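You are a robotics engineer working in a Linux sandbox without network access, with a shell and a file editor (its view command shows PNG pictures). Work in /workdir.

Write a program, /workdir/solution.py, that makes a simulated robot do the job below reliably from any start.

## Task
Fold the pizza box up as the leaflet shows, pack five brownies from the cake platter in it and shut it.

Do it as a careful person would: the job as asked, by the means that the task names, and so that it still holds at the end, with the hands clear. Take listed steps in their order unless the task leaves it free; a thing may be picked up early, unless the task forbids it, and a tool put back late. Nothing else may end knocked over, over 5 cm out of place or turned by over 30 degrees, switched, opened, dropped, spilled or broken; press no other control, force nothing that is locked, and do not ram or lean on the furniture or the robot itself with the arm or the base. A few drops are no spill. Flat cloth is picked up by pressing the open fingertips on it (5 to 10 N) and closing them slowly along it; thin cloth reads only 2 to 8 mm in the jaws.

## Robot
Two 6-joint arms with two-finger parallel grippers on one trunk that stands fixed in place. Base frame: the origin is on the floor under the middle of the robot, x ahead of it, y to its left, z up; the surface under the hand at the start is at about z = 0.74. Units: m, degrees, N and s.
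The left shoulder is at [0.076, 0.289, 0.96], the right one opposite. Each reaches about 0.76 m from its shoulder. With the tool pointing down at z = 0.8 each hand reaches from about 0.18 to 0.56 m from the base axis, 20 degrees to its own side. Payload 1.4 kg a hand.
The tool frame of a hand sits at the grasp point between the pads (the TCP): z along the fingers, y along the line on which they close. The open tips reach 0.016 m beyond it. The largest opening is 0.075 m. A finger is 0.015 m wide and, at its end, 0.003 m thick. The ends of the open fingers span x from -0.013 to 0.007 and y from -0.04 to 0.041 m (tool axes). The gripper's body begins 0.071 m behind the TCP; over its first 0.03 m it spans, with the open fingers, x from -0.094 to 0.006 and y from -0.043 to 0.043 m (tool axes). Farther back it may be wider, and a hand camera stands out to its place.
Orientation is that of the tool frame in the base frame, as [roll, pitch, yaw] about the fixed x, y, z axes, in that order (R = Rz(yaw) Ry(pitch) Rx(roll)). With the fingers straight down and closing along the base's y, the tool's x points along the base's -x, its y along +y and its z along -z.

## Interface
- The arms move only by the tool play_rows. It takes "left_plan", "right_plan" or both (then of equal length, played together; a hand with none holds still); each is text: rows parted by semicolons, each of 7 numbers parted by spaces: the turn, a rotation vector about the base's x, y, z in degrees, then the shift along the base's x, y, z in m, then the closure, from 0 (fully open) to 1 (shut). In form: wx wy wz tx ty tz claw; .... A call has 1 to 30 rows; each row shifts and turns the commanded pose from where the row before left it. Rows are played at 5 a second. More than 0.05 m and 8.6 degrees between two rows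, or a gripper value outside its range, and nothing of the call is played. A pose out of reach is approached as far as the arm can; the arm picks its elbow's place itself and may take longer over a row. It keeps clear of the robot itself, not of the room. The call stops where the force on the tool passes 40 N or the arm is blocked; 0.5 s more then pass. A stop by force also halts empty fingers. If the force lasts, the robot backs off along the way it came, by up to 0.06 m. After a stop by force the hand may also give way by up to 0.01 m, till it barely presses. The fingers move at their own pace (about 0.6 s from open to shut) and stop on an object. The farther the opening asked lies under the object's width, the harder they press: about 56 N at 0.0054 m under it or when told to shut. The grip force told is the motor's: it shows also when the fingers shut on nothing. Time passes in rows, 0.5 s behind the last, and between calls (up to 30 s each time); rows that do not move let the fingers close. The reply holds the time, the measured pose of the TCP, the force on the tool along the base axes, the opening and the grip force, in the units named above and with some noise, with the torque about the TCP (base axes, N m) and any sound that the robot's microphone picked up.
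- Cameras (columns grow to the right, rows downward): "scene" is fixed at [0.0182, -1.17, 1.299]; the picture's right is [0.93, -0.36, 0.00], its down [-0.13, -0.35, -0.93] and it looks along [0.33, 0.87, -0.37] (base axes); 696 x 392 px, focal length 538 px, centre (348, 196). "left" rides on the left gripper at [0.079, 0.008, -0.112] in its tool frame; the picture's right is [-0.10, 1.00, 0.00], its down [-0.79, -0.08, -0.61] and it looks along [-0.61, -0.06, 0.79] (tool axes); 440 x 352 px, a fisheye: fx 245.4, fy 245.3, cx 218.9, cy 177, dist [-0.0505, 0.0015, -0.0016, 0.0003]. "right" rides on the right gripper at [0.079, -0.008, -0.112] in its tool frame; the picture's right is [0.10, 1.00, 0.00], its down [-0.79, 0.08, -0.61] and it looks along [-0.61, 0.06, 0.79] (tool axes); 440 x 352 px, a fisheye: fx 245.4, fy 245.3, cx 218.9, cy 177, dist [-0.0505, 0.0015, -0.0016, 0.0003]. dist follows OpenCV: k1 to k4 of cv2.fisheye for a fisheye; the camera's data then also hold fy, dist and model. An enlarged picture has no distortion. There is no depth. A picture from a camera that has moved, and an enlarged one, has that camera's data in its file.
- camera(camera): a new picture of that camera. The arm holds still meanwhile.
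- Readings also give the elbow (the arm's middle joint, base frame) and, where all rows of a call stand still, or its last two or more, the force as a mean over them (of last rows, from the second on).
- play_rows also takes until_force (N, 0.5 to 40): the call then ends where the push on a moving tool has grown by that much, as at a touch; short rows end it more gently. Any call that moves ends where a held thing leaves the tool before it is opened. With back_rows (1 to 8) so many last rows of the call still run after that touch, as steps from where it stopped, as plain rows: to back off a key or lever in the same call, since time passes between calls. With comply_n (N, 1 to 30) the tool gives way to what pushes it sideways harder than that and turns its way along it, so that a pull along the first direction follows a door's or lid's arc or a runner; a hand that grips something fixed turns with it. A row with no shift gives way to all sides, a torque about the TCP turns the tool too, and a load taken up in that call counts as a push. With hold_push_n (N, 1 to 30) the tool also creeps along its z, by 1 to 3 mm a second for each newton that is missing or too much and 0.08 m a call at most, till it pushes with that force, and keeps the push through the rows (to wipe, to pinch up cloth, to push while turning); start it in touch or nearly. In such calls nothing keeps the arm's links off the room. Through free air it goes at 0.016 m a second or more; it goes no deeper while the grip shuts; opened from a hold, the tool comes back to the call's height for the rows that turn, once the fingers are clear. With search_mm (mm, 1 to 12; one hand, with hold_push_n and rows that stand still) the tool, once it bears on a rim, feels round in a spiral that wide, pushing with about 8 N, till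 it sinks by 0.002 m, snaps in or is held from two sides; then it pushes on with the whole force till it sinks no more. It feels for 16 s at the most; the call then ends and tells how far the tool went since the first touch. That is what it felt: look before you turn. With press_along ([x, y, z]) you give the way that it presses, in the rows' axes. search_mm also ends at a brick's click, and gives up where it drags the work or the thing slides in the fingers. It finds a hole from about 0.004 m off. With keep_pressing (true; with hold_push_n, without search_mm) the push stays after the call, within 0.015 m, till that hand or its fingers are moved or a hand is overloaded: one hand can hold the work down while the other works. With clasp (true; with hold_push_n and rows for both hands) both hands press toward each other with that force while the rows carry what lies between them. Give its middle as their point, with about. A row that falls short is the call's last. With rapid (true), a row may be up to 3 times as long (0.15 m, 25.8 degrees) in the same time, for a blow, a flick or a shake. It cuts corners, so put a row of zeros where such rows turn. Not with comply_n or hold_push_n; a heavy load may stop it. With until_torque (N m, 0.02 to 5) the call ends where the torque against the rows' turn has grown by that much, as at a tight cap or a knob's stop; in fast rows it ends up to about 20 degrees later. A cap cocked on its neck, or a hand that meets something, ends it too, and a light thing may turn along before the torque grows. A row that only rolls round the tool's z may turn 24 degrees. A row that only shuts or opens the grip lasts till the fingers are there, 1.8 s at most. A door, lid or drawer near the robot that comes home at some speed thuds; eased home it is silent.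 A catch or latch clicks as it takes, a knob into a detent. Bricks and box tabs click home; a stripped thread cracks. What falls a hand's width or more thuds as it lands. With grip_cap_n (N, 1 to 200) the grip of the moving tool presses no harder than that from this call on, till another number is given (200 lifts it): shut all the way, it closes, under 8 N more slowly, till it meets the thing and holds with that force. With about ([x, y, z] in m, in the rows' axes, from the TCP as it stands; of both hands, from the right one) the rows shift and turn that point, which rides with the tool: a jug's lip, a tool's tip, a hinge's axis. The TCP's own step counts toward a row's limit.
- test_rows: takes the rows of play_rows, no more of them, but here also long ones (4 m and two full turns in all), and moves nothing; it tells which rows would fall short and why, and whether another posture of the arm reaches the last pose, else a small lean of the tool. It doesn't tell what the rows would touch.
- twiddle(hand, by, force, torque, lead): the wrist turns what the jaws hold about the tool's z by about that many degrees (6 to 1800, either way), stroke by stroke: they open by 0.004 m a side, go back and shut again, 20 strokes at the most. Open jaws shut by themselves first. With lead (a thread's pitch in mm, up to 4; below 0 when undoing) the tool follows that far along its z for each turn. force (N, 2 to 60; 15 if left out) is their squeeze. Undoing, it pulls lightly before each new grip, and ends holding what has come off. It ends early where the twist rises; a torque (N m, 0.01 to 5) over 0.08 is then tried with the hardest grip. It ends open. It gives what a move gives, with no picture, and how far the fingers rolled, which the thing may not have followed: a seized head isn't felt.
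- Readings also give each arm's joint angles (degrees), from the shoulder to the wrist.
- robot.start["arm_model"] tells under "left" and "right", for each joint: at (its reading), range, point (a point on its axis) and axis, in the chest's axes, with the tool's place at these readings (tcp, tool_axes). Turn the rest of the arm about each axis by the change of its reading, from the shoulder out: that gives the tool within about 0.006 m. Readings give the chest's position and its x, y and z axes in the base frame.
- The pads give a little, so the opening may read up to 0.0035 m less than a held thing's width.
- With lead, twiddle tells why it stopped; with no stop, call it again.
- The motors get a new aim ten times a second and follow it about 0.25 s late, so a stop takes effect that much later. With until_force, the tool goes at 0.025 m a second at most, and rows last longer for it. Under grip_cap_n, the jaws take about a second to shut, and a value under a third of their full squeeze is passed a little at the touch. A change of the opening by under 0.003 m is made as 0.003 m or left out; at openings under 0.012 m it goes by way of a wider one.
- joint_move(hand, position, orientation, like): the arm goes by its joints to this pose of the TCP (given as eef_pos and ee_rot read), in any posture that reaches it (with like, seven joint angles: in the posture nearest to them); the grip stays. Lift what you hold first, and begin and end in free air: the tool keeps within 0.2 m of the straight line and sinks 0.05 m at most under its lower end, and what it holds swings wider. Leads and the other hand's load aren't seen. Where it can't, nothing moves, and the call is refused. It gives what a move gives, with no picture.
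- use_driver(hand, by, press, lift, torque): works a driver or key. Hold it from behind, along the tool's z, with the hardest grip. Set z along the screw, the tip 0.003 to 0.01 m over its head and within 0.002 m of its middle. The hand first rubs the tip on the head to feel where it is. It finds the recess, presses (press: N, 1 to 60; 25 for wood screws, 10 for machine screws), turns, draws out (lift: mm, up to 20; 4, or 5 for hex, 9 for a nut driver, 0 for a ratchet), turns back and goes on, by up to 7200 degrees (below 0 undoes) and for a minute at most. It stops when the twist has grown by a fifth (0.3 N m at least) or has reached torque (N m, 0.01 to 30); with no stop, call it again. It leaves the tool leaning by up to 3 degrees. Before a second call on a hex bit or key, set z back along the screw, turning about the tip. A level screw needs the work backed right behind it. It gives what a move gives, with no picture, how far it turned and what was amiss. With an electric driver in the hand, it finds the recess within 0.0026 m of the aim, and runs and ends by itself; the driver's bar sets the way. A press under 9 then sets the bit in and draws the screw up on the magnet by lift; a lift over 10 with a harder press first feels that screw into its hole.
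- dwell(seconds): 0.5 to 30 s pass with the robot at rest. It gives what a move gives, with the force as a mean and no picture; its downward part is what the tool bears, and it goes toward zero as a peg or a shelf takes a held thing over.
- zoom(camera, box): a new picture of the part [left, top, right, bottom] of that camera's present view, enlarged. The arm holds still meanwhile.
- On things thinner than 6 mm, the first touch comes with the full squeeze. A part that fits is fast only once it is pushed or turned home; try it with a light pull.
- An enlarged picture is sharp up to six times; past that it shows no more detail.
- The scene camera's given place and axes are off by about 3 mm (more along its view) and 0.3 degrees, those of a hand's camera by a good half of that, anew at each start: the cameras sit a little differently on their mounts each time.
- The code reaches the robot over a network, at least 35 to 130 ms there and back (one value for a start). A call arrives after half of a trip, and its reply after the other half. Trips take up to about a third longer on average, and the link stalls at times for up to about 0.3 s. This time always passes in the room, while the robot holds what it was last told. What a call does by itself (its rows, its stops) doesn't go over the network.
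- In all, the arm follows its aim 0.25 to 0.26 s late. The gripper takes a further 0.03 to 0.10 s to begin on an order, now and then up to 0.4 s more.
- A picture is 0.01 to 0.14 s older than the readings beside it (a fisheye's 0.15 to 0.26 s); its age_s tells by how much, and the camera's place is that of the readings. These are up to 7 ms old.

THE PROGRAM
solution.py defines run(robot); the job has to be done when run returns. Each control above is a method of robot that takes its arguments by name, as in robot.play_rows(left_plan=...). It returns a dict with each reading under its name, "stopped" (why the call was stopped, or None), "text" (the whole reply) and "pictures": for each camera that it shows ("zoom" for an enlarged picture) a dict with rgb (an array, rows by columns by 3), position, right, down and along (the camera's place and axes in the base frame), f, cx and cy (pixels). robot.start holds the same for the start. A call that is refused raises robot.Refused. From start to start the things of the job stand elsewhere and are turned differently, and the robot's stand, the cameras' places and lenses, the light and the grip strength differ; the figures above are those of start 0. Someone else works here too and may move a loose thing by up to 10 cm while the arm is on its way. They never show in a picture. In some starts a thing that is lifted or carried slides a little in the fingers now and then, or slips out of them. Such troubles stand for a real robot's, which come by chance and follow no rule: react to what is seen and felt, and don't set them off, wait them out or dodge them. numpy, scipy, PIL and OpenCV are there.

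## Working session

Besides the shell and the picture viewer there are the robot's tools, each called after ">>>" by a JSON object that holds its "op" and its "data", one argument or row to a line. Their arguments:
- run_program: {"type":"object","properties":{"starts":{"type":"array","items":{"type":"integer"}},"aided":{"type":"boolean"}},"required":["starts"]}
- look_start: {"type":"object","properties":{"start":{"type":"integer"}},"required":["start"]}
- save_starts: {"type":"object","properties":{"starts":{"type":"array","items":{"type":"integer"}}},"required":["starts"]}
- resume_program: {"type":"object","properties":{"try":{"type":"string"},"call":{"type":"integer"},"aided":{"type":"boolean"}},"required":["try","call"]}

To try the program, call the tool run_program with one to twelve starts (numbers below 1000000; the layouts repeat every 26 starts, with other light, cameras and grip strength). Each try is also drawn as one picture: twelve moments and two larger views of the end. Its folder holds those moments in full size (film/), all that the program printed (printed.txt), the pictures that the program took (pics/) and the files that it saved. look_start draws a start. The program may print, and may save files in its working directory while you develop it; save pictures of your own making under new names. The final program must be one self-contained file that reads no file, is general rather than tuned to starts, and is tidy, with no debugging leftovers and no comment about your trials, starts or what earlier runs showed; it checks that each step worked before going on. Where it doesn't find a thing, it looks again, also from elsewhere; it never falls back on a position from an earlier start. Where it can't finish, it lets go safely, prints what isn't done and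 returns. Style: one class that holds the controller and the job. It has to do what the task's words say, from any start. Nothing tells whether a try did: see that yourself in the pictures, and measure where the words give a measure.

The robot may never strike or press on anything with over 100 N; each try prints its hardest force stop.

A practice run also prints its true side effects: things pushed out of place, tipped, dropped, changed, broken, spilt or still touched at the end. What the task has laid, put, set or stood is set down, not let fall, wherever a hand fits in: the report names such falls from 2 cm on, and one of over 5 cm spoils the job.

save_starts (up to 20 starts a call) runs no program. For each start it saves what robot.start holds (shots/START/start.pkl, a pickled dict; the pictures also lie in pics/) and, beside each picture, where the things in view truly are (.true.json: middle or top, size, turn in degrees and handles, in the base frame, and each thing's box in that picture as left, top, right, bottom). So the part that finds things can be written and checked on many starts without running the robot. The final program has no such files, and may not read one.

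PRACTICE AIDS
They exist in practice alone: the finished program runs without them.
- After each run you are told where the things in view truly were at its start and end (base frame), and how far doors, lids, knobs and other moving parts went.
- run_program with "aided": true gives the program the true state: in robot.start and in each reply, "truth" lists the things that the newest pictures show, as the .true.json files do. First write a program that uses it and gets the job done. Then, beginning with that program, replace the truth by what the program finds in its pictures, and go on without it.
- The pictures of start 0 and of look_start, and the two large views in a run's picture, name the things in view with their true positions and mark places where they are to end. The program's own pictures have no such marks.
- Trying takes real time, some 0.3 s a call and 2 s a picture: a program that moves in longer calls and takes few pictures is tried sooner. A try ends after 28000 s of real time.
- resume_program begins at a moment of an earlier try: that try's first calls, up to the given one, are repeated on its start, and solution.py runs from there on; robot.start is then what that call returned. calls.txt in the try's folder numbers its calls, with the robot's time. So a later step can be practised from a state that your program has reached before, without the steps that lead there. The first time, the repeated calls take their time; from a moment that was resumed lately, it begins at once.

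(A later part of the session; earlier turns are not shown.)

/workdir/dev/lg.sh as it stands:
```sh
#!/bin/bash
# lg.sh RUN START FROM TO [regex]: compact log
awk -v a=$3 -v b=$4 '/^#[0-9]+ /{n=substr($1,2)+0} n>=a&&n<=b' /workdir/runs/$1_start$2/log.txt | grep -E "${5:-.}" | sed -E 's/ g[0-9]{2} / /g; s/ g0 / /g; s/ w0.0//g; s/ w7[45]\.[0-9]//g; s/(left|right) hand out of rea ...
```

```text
truly, at the end (base frame, m): pizza box middle [0.304, 0.129, 0.741], turned -178.0 degrees; brownie middle [0.341, 0.076, 0.753], turned 2.0 degrees; pizza box inside top [0.304, 0.127, 0.743], turned -178.0 degrees; brownie middle [0.268, 0.068, 0.753], turned 5.0 degrees; brownie middle [0.346, 0.124, 0.753], turned 0.0 degrees; brownie middle [0.263, 0.122, 0.753], turned 2.0 degrees; brownie middle [0.24, 0.171, 0.765], turned -118.0 degrees; pizza box lid flap middle [0.314, -0.199, 0.832], turned to 94.3 degrees (shut 90.0, open 0.0); pizza box wall top middle [0.301, 0.227, 0.793], turned to 87.3 degrees (shut 90.0, open 0.0); pizza box front wall middle [0.301, 0.231, 0.767], turned to 89.4 degrees (shut 90.0, open 0.0); pizza box inner wall middle [0.301, 0.224, 0.768], turned to 91.9 degrees (shut 90.0, open 0.0); pizza box lid middle [0.312, -0.113, 0.787], turned to -9.5 degrees (shut 90.0, open 0.0); pizza box right lid wing middle [0.221, -0.114, 0.808], turned to 92.5 degrees (shut 90.0, open 0.0); pizza box left lid wing middle [0.403, -0.108, 0.808], turned to 93.0 degrees (shut 90.0, open 0.0); pizza box left side middle [0.4, 0.132, 0.767], turned to 90.7 degrees (shut 90.0, open 0.0); pizza box right side middle [0.208, 0.126, 0.767], turned to 89.9 degrees (shut 90.0, open 0.0)
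truly, parts that move: pizza box right front ear turns from 90 (shut) to 0 (open) degrees: -0 at the start, -75.9 to 133.6 on the way, 89.6 at the end; pizza box right back ear turns from 90 (shut) to 0 (open) degrees: 0 at the start, -75.8 to 166.2 on the way, 94.9 at the end; pizza box back wall turns from 90 (shut) to 0 (open) degrees: -0 at the start, -0.2 to 24.5 on the way, 24.3 at the end; pizza box right side turns from 90 (shut) to 0 (open) degrees: 0 at the start, 0 to 160.2 on the way, 89.9 at the end; pizza box right lid wing turns from 90 (shut) to 0 (open) degrees: 0 at the start, 0 to 157.4 on the way, 92.5 at the end; pizza box lid turns from 90 (shut) to 0 (open) degrees: -0 at the start, -9.5 to 16.7 on the way, -9.5 at the end; pizza box front wall turns from 90 (shut) to 0 (open) degrees: -0 at the start, -0.2 to 91.1 on the way, 89.4 at the end; pizza box wall top turns from 90 (shut) to 0 (open) degrees: -0 at the start, -1 to 88.3 on the way, 87.3 at the end
stage1 #17 t21; stage2 #84 t163; stage3 #103 t200; stage4 #136 t270; roll #170 t353; stage5 #182 t373; stage6 #248 t539; GIVEUP only 4 brownies are in the box
MARK stop #368 t714 nFE=90 nBE=95 BW=24 nS=90 nW=92 L=-10 FW=89 WT=87 IW=92 FL=94 fW=93 fFE=90 fS=91 fBE=98; MARK end #370 t718 nFE=90 nBE=95 BW=24 nS=90 nW=92 L=-10 FW=89 WT=87 IW=92 FL=94 fW=93 fFE=90 fS=91 fBE=98;

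start 39: the program ran to its end; ended at 422 s after 240 calls; force stops 0; side effects: none; picture: runs/087_start39/film.png
truly, at the start (base frame, m): pizza box middle [0.476, -0.11, 0.741], turned 174.0 degrees; brownie middle [0.716, -0.172, 0.757], turned -88.0 degrees; pizza box inside top [0.475, -0.112, 0.743], turned 174.0 degrees; brownie middle [0.714, -0.017, 0.757], turned -92.0 degrees; brownie middle [0.715, -0.25, 0.757], turned -87.0 degrees; brownie middle [0.716, 0.06, 0.757], turned -87.0 degrees; brownie middle [0.715, -0.095, 0.757], turned -91.0 degrees; pizza box right back ear middle [0.342, -0.224, 0.741], turned to 0.0 degrees (shut 90.0, open 0.0); pizza box back wall middle [0.463, -0.237, 0.741], turned to -0.0 degrees (shut 90.0, open 0.0); pizza box right side middle [0.354, -0.098, 0.741], turned to 0.0 degrees (shut 90.0, open 0.0); pizza box right lid wing middle [0.339, -0.351, 0.741], turned to 0.0 degrees (shut 90.0, open 0.0); pizza box lid middle [0.451, -0.358, 0.741], turned to 0.0 degrees (shut 90.0, open 0.0); pizza box left back ear middle [0.585, -0.248, 0.741], turned to 0.0 degrees (shut 90.0, open 0.0); pizza box left side middle [0.597, -0.122, 0.741], turned to 0.0 degrees (shut 90.0, open 0.0); pizza box right front ear middle [0.367, 0.029, 0.741], turned to -0.0 degrees (shut 90.0, open 0.0); pizza box left lid wing middle [0.563, -0.373, 0.741], turned to 0.0 degrees (shut 90.0, open 0.0)
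truly, at the end (base frame, m): pizza box middle [0.492, -0.091, 0.742], turned 171.0 degrees; brownie middle [0.716, -0.172, 0.757], turned -88.0 degrees; pizza box inside top [0.492, -0.093, 0.743], turned 171.0 degrees; brownie middle [0.714, -0.017, 0.757], turned -92.0 degrees; brownie middle [0.715, -0.25, 0.757], turned -87.0 degrees; brownie middle [0.716, 0.06, 0.757], turned -87.0 degrees; brownie middle [0.715, -0.095, 0.757], turned -91.0 degrees; pizza box right lid wing middle [0.342, -0.324, 0.742], turned to 0.0 degrees (shut 90.0, open 0.0); pizza box lid flap middle [0.435, -0.454, 0.742], turned to 0.0 degrees (shut 90.0, open 0.0); pizza box lid middle [0.453, -0.338, 0.742], turned to -0.0 degrees (shut 90.0, open 0.0); pizza box right back ear middle [0.352, -0.198, 0.742], turned to 0.1 degrees (shut 90.0, open 0.0); pizza box left lid wing middle [0.564, -0.359, 0.742], turned to 0.0 degrees (shut 90.0, open 0.0); pizza box back wall middle [0.472, -0.217, 0.742], turned to 0.0 degrees (shut 90.0, open 0.0); pizza box left back ear middle [0.593, -0.236, 0.742], turned to 0.0 degrees (shut 90.0, open 0.0); pizza box right side middle [0.371, -0.073, 0.742], turned to 0.0 degrees (shut 90.0, open 0.0)
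truly, parts that move: pizza box right back ear turns from 90 (shut) to 0 (open) degrees: 0 at the start, 0 to 0.1 on the way, 0.1 at the end; pizza box back wall turns from 90 (shut) to 0 (open) degrees: -0 at the start, -0 to 0.1 on the way, 0 at the end; pizza box right side turns from 90 (shut) to 0 (open) degrees: 0 at the start, 0 to 1.1 on the way, 0 at the end; pizza box right lid wing turns from 90 (shut) to 0 (open) degrees: 0 at the start, 0 to 0 on the way, 0 at the end; pizza box lid turns from 90 (shut) to 0 (open) degrees: 0 at the start, -0.1 to 0 on the way, -0 at the end; pizza box left back ear turns from 90 (shut) to 0 (open) degrees: 0 at the start, 0 to 0 on the way, 0 at the end; pizza box left side turns from 90 (shut) to 0 (open) degrees: 0 at the start, 0 to 0 on the way, 0 at the end; pizza box right front ear turns from 90 (shut) to 0 (open) degrees: -0 at the start, -0 to -0 on the way, 0 at the end
stage1 #17 t22; GIVEUP the near side does not stay up
MARK stop #238 t419 ; MARK end #240 t422 ;

start 40: the program ran to its end; ended at 1058 s after 562 calls; force stops 3, the hardest at 46 N; side effects: brownie broken; brownie broken; brownie was dropped, not set down; brownie was dropped, not set down; brownie was let fall 13 cm into its place; brownie was let fall 15 cm into its place; picture: runs/087_start40/film.png
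truly, at the start (base frame, m): pizza box middle [0.338, -0.104, 0.741], turned 168.0 degrees; brownie middle [0.561, -0.089, 0.757], turned -90.0 degrees; pizza box inside top [0.338, -0.105, 0.743], turned 168.0 degrees; brownie middle [0.563, -0.244, 0.757], turned -86.0 degrees; brownie middle [0.561, 0.066, 0.757], turned -86.0 degrees; brownie middle [0.563, -0.167, 0.757], turned -87.0 degrees; brownie middle [0.56, -0.012, 0.757], turned -91.0 degrees; pizza box back wall middle [0.311, -0.228, 0.741], turned to -0.0 degrees (shut 90.0, open 0.0); pizza box right back ear middle [0.192, -0.202, 0.741], turned to 0.0 degrees (shut 90.0, open 0.0); pizza box right side middle [0.219, -0.078, 0.741], turned to 0.0 degrees (shut 90.0, open 0.0); pizza box left back ear middle [0.431, -0.254, 0.741], turned to 0.0 degrees (shut 90.0, open 0.0); pizza box lid middle [0.285, -0.347, 0.741], turned to -0.0 degrees (shut 90.0, open 0.0); pizza box left side middle [0.458, -0.13, 0.741], turned to 0.0 degrees (shut 90.0, open 0.0); pizza box right lid wing middle [0.175, -0.327, 0.741], turned to 0.0 degrees (shut 90.0, open 0.0); pizza box front wall middle [0.366, 0.021, 0.741], turned to -0.0 degrees (shut 90.0, open 0.0); pizza box right front ear middle [0.246, 0.047, 0.741], turned to -0.0 degrees (shut 90.0, open 0.0)
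truly, at the end (base frame, m): pizza box middle [0.304, 0.122, 0.741], turned 180.0 degrees; brownie middle [0.341, 0.066, 0.753], turned 1.0 degrees; pizza box inside top [0.304, 0.12, 0.743], turned 180.0 degrees; brownie middle [0.264, 0.067, 0.753], turned 1.0 degrees; brownie middle [0.347, 0.115, 0.753], turned -180.0 degrees; brownie middle [0.422, -0.049, 0.75], turned -108.0 degrees; brownie middle [0.28, 0.137, 0.753], turned 178.0 degrees; pizza box lid flap middle [0.303, -0.2, 0.843], turned to 98.0 degrees (shut 90.0, open 0.0); pizza box wall top middle [0.305, 0.22, 0.793], turned to 85.8 degrees (shut 90.0, open 0.0); pizza box front wall middle [0.305, 0.223, 0.767], turned to 89.5 degrees (shut 90.0, open 0.0); pizza box inner wall middle [0.305, 0.216, 0.768], turned to 93.4 degrees (shut 90.0, open 0.0); pizza box right front ear middle [0.238, 0.22, 0.767], turned to 89.6 degrees (shut 90.0, open 0.0); pizza box left front ear middle [0.372, 0.22, 0.767], turned to 89.6 degrees (shut 90.0, open 0.0); pizza box lid middle [0.303, -0.118, 0.793], turned to -5.7 degrees (shut 90.0, open 0.0); pizza box left lid wing middle [0.394, -0.116, 0.813], turned to 92.9 degrees (shut 90.0, open 0.0); pizza box right lid wing middle [0.213, -0.115, 0.813], turned to 93.0 degrees (shut 90.0, open 0.0)
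truly, parts that move: pizza box back wall turns from 90 (shut) to 0 (open) degrees: -0 at the start, -0.4 to 24.3 on the way, 24.2 at the end; pizza box right back ear turns from 90 (shut) to 0 (open) degrees: 0 at the start, -77.3 to 163.5 on the way, 94.1 at the end; pizza box right side turns from 90 (shut) to 0 (open) degrees: 0 at the start, 0 to 160.6 on the way, 90.5 at the end; pizza box left back ear turns from 90 (shut) to 0 (open) degrees: 0 at the start, -61.5 to 165.9 on the way, 96.9 at the end; pizza box lid turns from 90 (shut) to 0 (open) degrees: -0 at the start, -5.7 to 16.5 on the way, -5.7 at the end; pizza box left side turns from 90 (shut) to 0 (open) degrees: 0 at the start, 0 to 155.6 on the way, 90.7 at the end; pizza box right lid wing turns from 90 (shut) to 0 (open) degrees: 0 at the start, 0 to 158.2 on the way, 93 at the end; pizza box front wall turns from 90 (shut) to 0 (open) degrees: -0 at the start, -0.1 to 90.9 on the way, 89.5 at the end
stage1 #17 t23; stage2 #138 t264; stage3 #155 t300; stage4 #189 t373; roll #226 t461; stage5 #238 t483; stage6 #304 t652; GIVEUP only 4 brownies are in the box
MARK stop #560 t1053 BW=24 nBE=94 nS=90 fBE=97 L=-6 fS=91 nW=93 FW=90 nFE=90 FL=98 fW=93 WT=86 IW=93 fFE=90; MARK end #562 t1058 BW=24 nBE=94 nS=90 fBE=97 L=-6 fS=91 nW=93 FW=90 nFE=90 FL=98 fW=93 WT=86 IW=93 fFE=90;

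start 49: the program ran to its end; ended at 725 s after 350 calls; force stops 4, the hardest at 51 N; side effects: none; picture: runs/087_start49/film.png
truly, at the start (base frame, m): pizza box middle [0.452, 0.036, 0.741], turned 173.0 degrees; brownie middle [0.664, 0.133, 0.757], turned -92.0 degrees; pizza box inside top [0.451, 0.034, 0.743], turned 173.0 degrees; brownie middle [0.665, 0.055, 0.757], turned -91.0 degrees; brownie middle [0.666, -0.022, 0.757], turned -88.0 degrees; brownie middle [0.666, 0.21, 0.757], turned -87.0 degrees; brownie middle [0.665, -0.1, 0.757], turned -87.0 degrees; pizza box right back ear middle [0.316, -0.076, 0.741], turned to 0.0 degrees (shut 90.0, open 0.0); pizza box right front ear middle [0.345, 0.176, 0.741], turned to -0.0 degrees (shut 90.0, open 0.0); pizza box right lid wing middle [0.311, -0.202, 0.741], turned to 0.0 degrees (shut 90.0, open 0.0); pizza box inner wall middle [0.473, 0.219, 0.741], turned to 0.0 degrees (shut 90.0, open 0.0); pizza box wall top middle [0.47, 0.191, 0.741], turned to -0.0 degrees (shut 90.0, open 0.0); pizza box front wall middle [0.466, 0.162, 0.741], turned to -0.0 degrees (shut 90.0, open 0.0); pizza box back wall middle [0.437, -0.091, 0.741], turned to -0.0 degrees (shut 90.0, open 0.0); pizza box lid middle [0.423, -0.212, 0.741], turned to 0.0 degrees (shut 90.0, open 0.0); pizza box right side middle [0.33, 0.05, 0.741], turned to 0.0 degrees (shut 90.0, open 0.0)
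truly, at the end (base frame, m): pizza box middle [0.357, 0.199, 0.094], turned -8.0 degrees; brownie middle [0.01, 0.192, 0.056], turned 155.0 degrees; pizza box inside top [0.356, 0.198, 0.093], turned -8.0 degrees; brownie middle [0.318, 0.071, 0.75], turned 0.0 degrees; brownie middle [0.667, 0.21, 0.757], turned -87.0 degrees; brownie middle [0.665, 0.133, 0.757], turned -92.0 degrees; brownie middle [0.666, 0.055, 0.757], turned -91.0 degrees
truly, parts that move: pizza box right back ear turns from 90 (shut) to 0 (open) degrees: 0 at the start, -77.3 to 168 on the way, 97.1 at the end; pizza box right front ear turns from 90 (shut) to 0 (open) degrees: -0 at the start, -77.4 to 136.8 on the way, 89.6 at the end; pizza box right lid wing turns from 90 (shut) to 0 (open) degrees: 0 at the start, 0 to 157.2 on the way, 92.6 at the end; pizza box inner wall turns from 90 (shut) to 0 (open) degrees: 0 at the start, 0 to 136.4 on the way, 93.2 at the end; pizza box wall top turns from 90 (shut) to 0 (open) degrees: -0 at the start, -0.1 to 88.3 on the way, 85.9 at the end; pizza box front wall turns from 90 (shut) to 0 (open) degrees: -0 at the start, -0.1 to 90.8 on the way, 89.5 at the end; pizza box back wall turns from 90 (shut) to 0 (open) degrees: -0 at the start, -1.1 to 24 on the way, 24 at the end; pizza box lid turns from 90 (shut) to 0 (open) degrees: 0 at the start, -7.6 to 18.7 on the way, -7.6 at the end
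stage1 #17 t22; stage2 #118 t226; stage3 #136 t265; stage4 #169 t336; roll #204 t423; stage5 #222 t462; stage6 #295 t641; GIVEUP the box is not to be seen
MARK stop #348 t720 nBE=97 nFE=90 nW=93 IW=93 WT=86 FW=90 BW=24 L=-8 nS=90 FL=96 fFE=90 fS=90 fW=92 fBE=98; MARK end #350 t725 nBE=97 nFE=90 nW=93 IW=93 WT=86 FW=90 BW=24 L=-8 nS=90 FL=96 fFE=90 fS=90 fW=92 fBE=98;
```

```bash
cd /workdir; W=150 dev/lg.sh 087 26 278 335 | cut -c1-150 | grep -v "overhead\|park"
```

```text
#278 leave_box B304,120,0.0 WT=80 IW=99 |l -21,95,72 w39.6 F-1,1,-0 
#280 press_wal |l -2,93,93 F1,-0,1 
#281 press_wal SEE l ok 0.97 138 est 303,123,0.5 FW~93(90)±1 WT~83(80)±4 IW~91(99)±4 BW~24(0)±8 FL~94(95)±5 fS~92(91)±1 fFE~87(90)±2 fBE~99(98)±5 fW~8
#282 press_wal |l -1,96,65 F-0,-0,0 
#283 press_wal WT=89 IW=92 |l -7,98,50 F-1,-1,30 
#284 press_wal |l -6,94,53 F-0,1,6 ol passed its limit at 52 N (the readings are from after the stop); the commanded pose is now the measured one
#286 press_wal |l -10,94,50 F-1,-0,32 
#287 press_wal |l -5,99,89 F1,-0,-1 
MARK stage6 #287 nBE=92 nS=90 nW=93 nFE=90 FW=89 fBE=98 fS=91 FL=95 fW=93 IW=91 WT=88 fFE=90
#297 pick |r 299,-327,132 w71.8 F1,0,-0 
#298 pick |r 297,-324,122 w71.8 F0,-1,0 
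#300 pick |r 310,-324,53 w71.8 F-3,-1,0 
#302 pick |r 313,-324,51 w71.8 F1,0,0 
#303 pick |r 312,-325,13 w71.8 F-1,0,2 
#305 pick |r 310,-324,11 w41.0 g4 F2,0,-0 
#305 pick |r 310,-324,11 w41.0 g4 F2,0,-0 
#306 pick |r 306,-324,30 w41.0 g4 F0,1,-1 
#307 carry |r 153,-48,39 w41.0 g4 F-3,-2,-1 
#308 carry |r 151,-48,66 w41.0 g4 F-1,-1,-1 
#309 carry |r 41,-45,72 w41.0 g4 F2,2,-0 
#310 place |r 39,-44,15 w41.0 g4 F-0,-0,2 
#311 place |r 41,-54,7 w41.0 g3 F1,1,3 
#312 place B306,120,0.0 |r 39,-54,7 w61.7 F0,1,1 
#313 place |r 38,-59,82 w61.9 F-1,-1,-1 
#314 look_in |r 0,-64,182 w72.9 F2,2,0 
#315 look_in SEE r ok 0.83 184 est 306,120,0.2 FW~90(89)±1 WT~81(88)±4 IW~92(91)±5 BW~25(24)±4 L~0(-10)±5 FL~94(95)±6 fS~91(91)±1 fFE~85(90)±2 fBE~94(
#316 pick |r 294,-243,125 w68.9 F-0,1,2 
#318 pick |r 305,-245,54 w68.9 F-2,-1,0 
#320 pick |r 309,-245,49 w68.9 F-2,-1,-0 
#321 pick |r 313,-245,18 w68.9 F0,0,1 
#323 pick |r 312,-242,15 w42.1 g3 F1,1,1 
#323 pick |r 312,-242,15 w42.1 g3 F1,1,1 
#324 pick |r 302,-246,27 w42.0 g2 F-1,0,-2 
#325 carry |r 153,-48,39 w42.0 g3 F-3,-2,-0 
#326 carry |r 153,-48,72 w42.0 g2 F-1,-1,-1 
#327 carry |r -41,-47,73 w42.0 g2 F1,0,-0 
#328 place |r -40,-44,15 w42.1 g2 F0,-1,2 
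#329 place |r -38,-53,10 w42.0 g2 F-0,0,2 
#330 place B305,120,0.0 |r -39,-56,8 w62.0 F-0,-0,2 
#331 place |r -40,-60,84 w62.0 F0,0,-1 
#332 look_in |r -2,-66,183 F-1,-1,-1 
#333 look_in SEE r ok 0.82 188 est 307,120,-0.0 FW~89(89)±1 WT~77(88)±4 IW~98(91)±3 BW~24(24)±3 L~0(-10)±5 FL~94(95)±7 fS~91(91)±1 fFE~83(90)±2 fBE~95
#334 pick |r 286,-166,127 w70.6 F-1,-0,0 
```

```bash
cd /workdir; wc -l src/*; cat src/h_pack.py
```

```text
   373 src/a_head.py
   265 src/b_see.py
   194 src/c_move.py
   175 src/d_job.py
   245 src/e_two.py
   157 src/f_wall.py
   202 src/g_lid.py
   175 src/h_pack.py
   104 src/i_shut.py
     4 src/z_run.py
  1894 total

    # ------------------------------------------------------------ packing the brownies

    # Two columns of slots: X, the Y where a brownie comes down, and the Y that it is then moved up to.
    SLOTS = [(x, *ys) for ys in ((-0.045, -0.059), (0.012, -0.009), (0.055, 0.041)) for x in (0.04, -0.04)]
    SNUG = 0.0418                                          # the opening that holds a brownie with about 4 N

    def easiest(self, choices, clear=True, least=-np.inf):
        """The choice whose waypoints are best within reach and clear of the box, or None if none scores the least."""
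        rim, best = self.obstacles(), (least, None)
        for choice in sorted(choices, key=lambda choice: choice.cost):
            if 12 - choice.cost > best[0]:
                ways = stack(choice.phases())
                margin = min(self.margin(choice.hand, ways).min(), self.leeway(ways, rim).min() if clear else np.inf)
                best = max(best, (min(margin, 12, 3 * margin) - choice.cost, choice), key=lambda entry: entry[0])
        return best[1]

    @staticmethod
    def astride(spot, heading, pitch, short, width, up=0.0):
        """The jaws are astride of a brownie that stands on spot, their tips so far short of its middle."""
        tool = attitude(heading, pitch)
        tip = spot + (up + 0.001 + 0.007 * sin(pitch)) * Z - short * turn(Z, heading)[:, 0]
        return Way(tip - tool @ TIP, tool, width, np.zeros(6))

    def pick_ways(self, heading, pitch, short, spot):
        """Waypoints to look at a brownie from higher up and from close by, to stand astride of it and to lift it."""
        at = partial(self.astride, spot, heading, pitch, short)
        return [self.astride(spot, heading, pitch, short + 0.06 * sin(pitch) ** 2, 0.07, 0.11), at(0.07, 0.04), at(0.07), at(self.SNUG, 0.028)]

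    def place_ways(self, heading, pitch, short, slot):
        """Waypoints to bring a brownie over a slot, down, up to its neighbour, to let go and to come away."""
        origin, axes = self.box_frame()
        down, home = (origin + axes @ vec(slot[0], y, CARD) for y in slot[1:])
        return [self.astride(spot, heading + np.degrees(self.state[BOX][2]), pitch, short, width, up) for spot, width, up in (
            (down, 0.047, 0.07), (down, 0.047, 0.005), (home, 0.047, 0.004), (home, 0.047, 0.001), (home, 0.062, 0.001), (home, 0.062, 0.08))]

    def spot_brownie(self, hand, near, reach):
        """Look for the brownie that is nearest to a spot: its spot and yaw, and how its spot shifts with its height."""
        picture = self.snap(hand)
        found = self.find_brownies(hand, picture, near[2] - TABLE, near[:2], vec(reach, reach))
        found = found[(found[:, 3] > 0.6) & (self.is_inside(found) == self.is_inside(near[None]))]
        if not len(found):
            return None
        x, y, yaw, _ = found[np.linalg.norm(found[:, :2] - near[:2], axis=1).argmin()]
        ray = self.eye(hand, picture, self.state)[0] - vec(x, y, near[2] + BROWNIE[2])
        return vec(x, y, near[2]), yaw, ray / ray[2]

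    def pick(self, spot, yaw):
        """Lift the brownie that is near a spot. Tells which hand holds it and how, or None."""
        for _ in range(3):
            turns = (0,) if spot[0] > self.platter_edge else (0, 90, -90)
            choice = self.easiest([
                Choice(0.12 * pitch + 0.4 * abs(skew) + 500 * short + 0.01 * abs(quarter), hand,
                       partial(self.pick_ways, yaw + quarter + skew, pitch, short, spot))
                for hand, quarter, skew, pitch, short in product(HANDS, turns, (0, 7, -7, 14, -14), range(8, 57, 6), (0, 0.009))], least=-30)
            if not choice:
                return None
            hand, grip = choice.hand, choice.phases.args[:3]
            self.park(OTHER[hand])
            self.glide(hand, choice.phases()[0], 0.01)
            first = self.spot_brownie(hand, spot, 0.12)
            if not first:
                return None
            planned, (spot, yaw, slope) = vec(*spot[:2], yaw / 400), first
            if np.abs(planned - [*spot[:2], yaw / 400]).max() > 0.03:
                continue
            self.settle({hand: self.pick_ways(*grip, spot)[1:2]}, 0.004)
            second = self.spot_brownie(hand, spot, 0.04)
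            if not second:
                continue
            parallax = second[2] - slope                   # the two views differ if the hand's height is not as reckoned
            rise = np.clip(parallax @ (spot - second[0]) / (parallax @ parallax + 0.1), -0.008, 0.008)
            if np.linalg.norm(spot - second[0] - rise * parallax) > 0.014:
                continue
            spot = second[0] + second[2] * [rise, rise, np.clip(rise, -0.004, 0.002)]
            _, close, around, up = self.pick_ways(*grip, spot)
            self.settle({hand: [close]}, 0.003)
            self.move({hand: [around]}, step=0.015, still=1)
            self.move({hand: [around._replace(width=self.SNUG)]}, step=0.1, still=4, grip_cap_n=4.5)
            if self.holds(hand):
                self.move({hand: [up]}, step=0.02)
                if self.holds(hand):
                    return hand, *grip[1:]
                self.move({hand: [around._replace(width=self.SNUG, tcp=around.tcp + 0.012 * Z)]}, step=0.02)
            self.move({hand: [self.aim[hand]._replace(width=around.width), lifted(around, 0.075)]})
        return None

    def holds(self, hand):
        return self.reading[hand + '_gripper_force'] > 1.2 and self.width(hand) > 0.03

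    def carry(self, hand, way):
        """Take the brownie that a hand holds to a waypoint over the box. It stays low till it is beside the box."""
        start, (origin, axes) = self.aim[hand], self.box_frame()
        tip, swing = (way.tcp + way.tool @ TIP - origin) @ axes, rotvec_of(way.tool @ start.tool.T)
        ways = [start]
        if self.in_box(hand, TIP)[0][0] > 0.15:
            ways = [self.way(vec(0.155, tip[1], 0.04), axes.T @ spin(share * swing) @ start.tool, self.SNUG) for share in (1, 0.75, 0.5, 0.25, 0)]
            ways = [stop for stop in ways if self.margin(hand, stop) > 3 and self.leeway(stop, self.obstacles()) > 8][:1] or [start]
            self.move({hand: ways})
        if self.holds(hand):
            self.move({hand: [lifted(ways[0], max(way.tcp[2] - ways[0].tcp[2], 0))]}, step=0.025)
            self.settle({hand: [way]}, 0.005)

    def place(self, hand, picked, short, slot):
        """Set the brownie that a hand holds, picked at some pitch, down in a slot."""
        choice = self.easiest([Choice(0.2 * abs(pitch - picked) + 0.1 * pitch, hand, partial(self.place_ways, heading, pitch, short, slot))
                               for heading, pitch in product((90, -90), range(0, 46, 5))])
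        *ways, released, away = choice.phases()
        above, down, *home = (way._replace(width=self.SNUG) for way in ways)
        self.carry(hand, above)
        if self.holds(hand):
            self.move({hand: [down]}, step=0.02, still=1)
            self.move({hand: home}, step=0.01, still=1)
            self.move({hand: [released]}, step=0.1, still=2)
            self.move({hand: [away]})
        self.disturb(0.002, 0.5)

    def on_floor(self, brownies):
        """Where brownies (rows that begin with x, y) are in the box frame."""
        origin, axes = self.box_frame()
        return (brownies[:, :2] - origin[:2]) @ axes[:2, :2]

    def is_inside(self, brownies):
        return np.abs(self.on_floor(brownies)).max(1) < 0.09

    def is_packed(self, brownies):
        """Which brownies lie in one of the box's columns, clear of where the lid's wings and flap go."""
        across, along = self.on_floor(brownies).T
        return (np.abs(np.abs(across) - 0.04) < 0.02) & (np.abs(along + 0.01) < 0.067)

    def look_in(self, hand):
        """The brownies that are seen in the box."""
        choice = self.easiest([Choice(0.1 * pitch + 2 * np.linalg.norm(rotvec_of(attitude(heading) @ self.aim[hand].tool.T)), hand,
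                                      lambda tool=attitude(heading, pitch): [self.way(NONE, tool, OPEN, 0.21 * Z)])
                               for heading, pitch in product((90, 45, 0, -45, -90), (0, 10, 20, 30))])
        self.glide(hand, choice.phases()[0])
        found = self.find_brownies(hand, self.look(hand), CARD, self.state[BOX][:2], vec(0.11, 0.11))
        return found[self.is_inside(found)]

    def note_brownies(self, hand, picture):
        """Add the brownies that a picture shows outside the box to those that are known."""
        for brownie in self.find_brownies(hand, picture, PLATTER, vec(0.48, 0), vec(0.3, 0.42)):
            if brownie[3] > 0.6 and not self.is_inside(brownie[None])[0]:
                self.loose = [known for known in self.loose if np.linalg.norm(known[:2] - brownie[:2]) > 0.042] + [brownie]

    def seek_brownies(self):
        """Look over the platter and the table with both hands."""
        self.loose = []
        for hand in HANDS:
            self.park(OTHER[hand])
            for x, pitch in ((min(self.platter_edge - 0.17, 0.48), 35), (0.33, 0)):
                self.overhead(hand, x, 0.1, 0.24, -10, pitch)
                self.note_brownies(hand, self.snap(hand))

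    def pack(self):
        """Bring brownies into the box till five are seen in it."""
        inside, self.loose = np.zeros((0, 4)), []
        for _ in range(12):
            taken = self.on_floor(inside[self.is_packed(inside)])
            free = [slot for slot in self.SLOTS if np.all(np.any(np.abs(taken - slot[:2]) > (0.062, 0.046), 1))]
            astray = inside[~self.is_packed(inside)]
            if not self.loose and not len(astray):
                self.seek_brownies()
            self.loose.sort(key=lambda brownie: -brownie[1])
            if not free or not (self.loose or len(astray)):
                break
            x, y, yaw, _ = astray[0] if len(astray) else self.loose.pop()
            held = self.pick(vec(x, y, TABLE + (PLATTER if x > self.platter_edge else 0.002)), yaw)
            if held:
                self.place(*held, free[0])
            inside = self.look_in(held[0] if held else 'left' if y > 0 else 'right')
            if len(inside) >= 5 and self.is_packed(inside).all():
                return
        if len(inside) < 5:
            raise GiveUp('only %d brownies are in the box' % len(inside))
```

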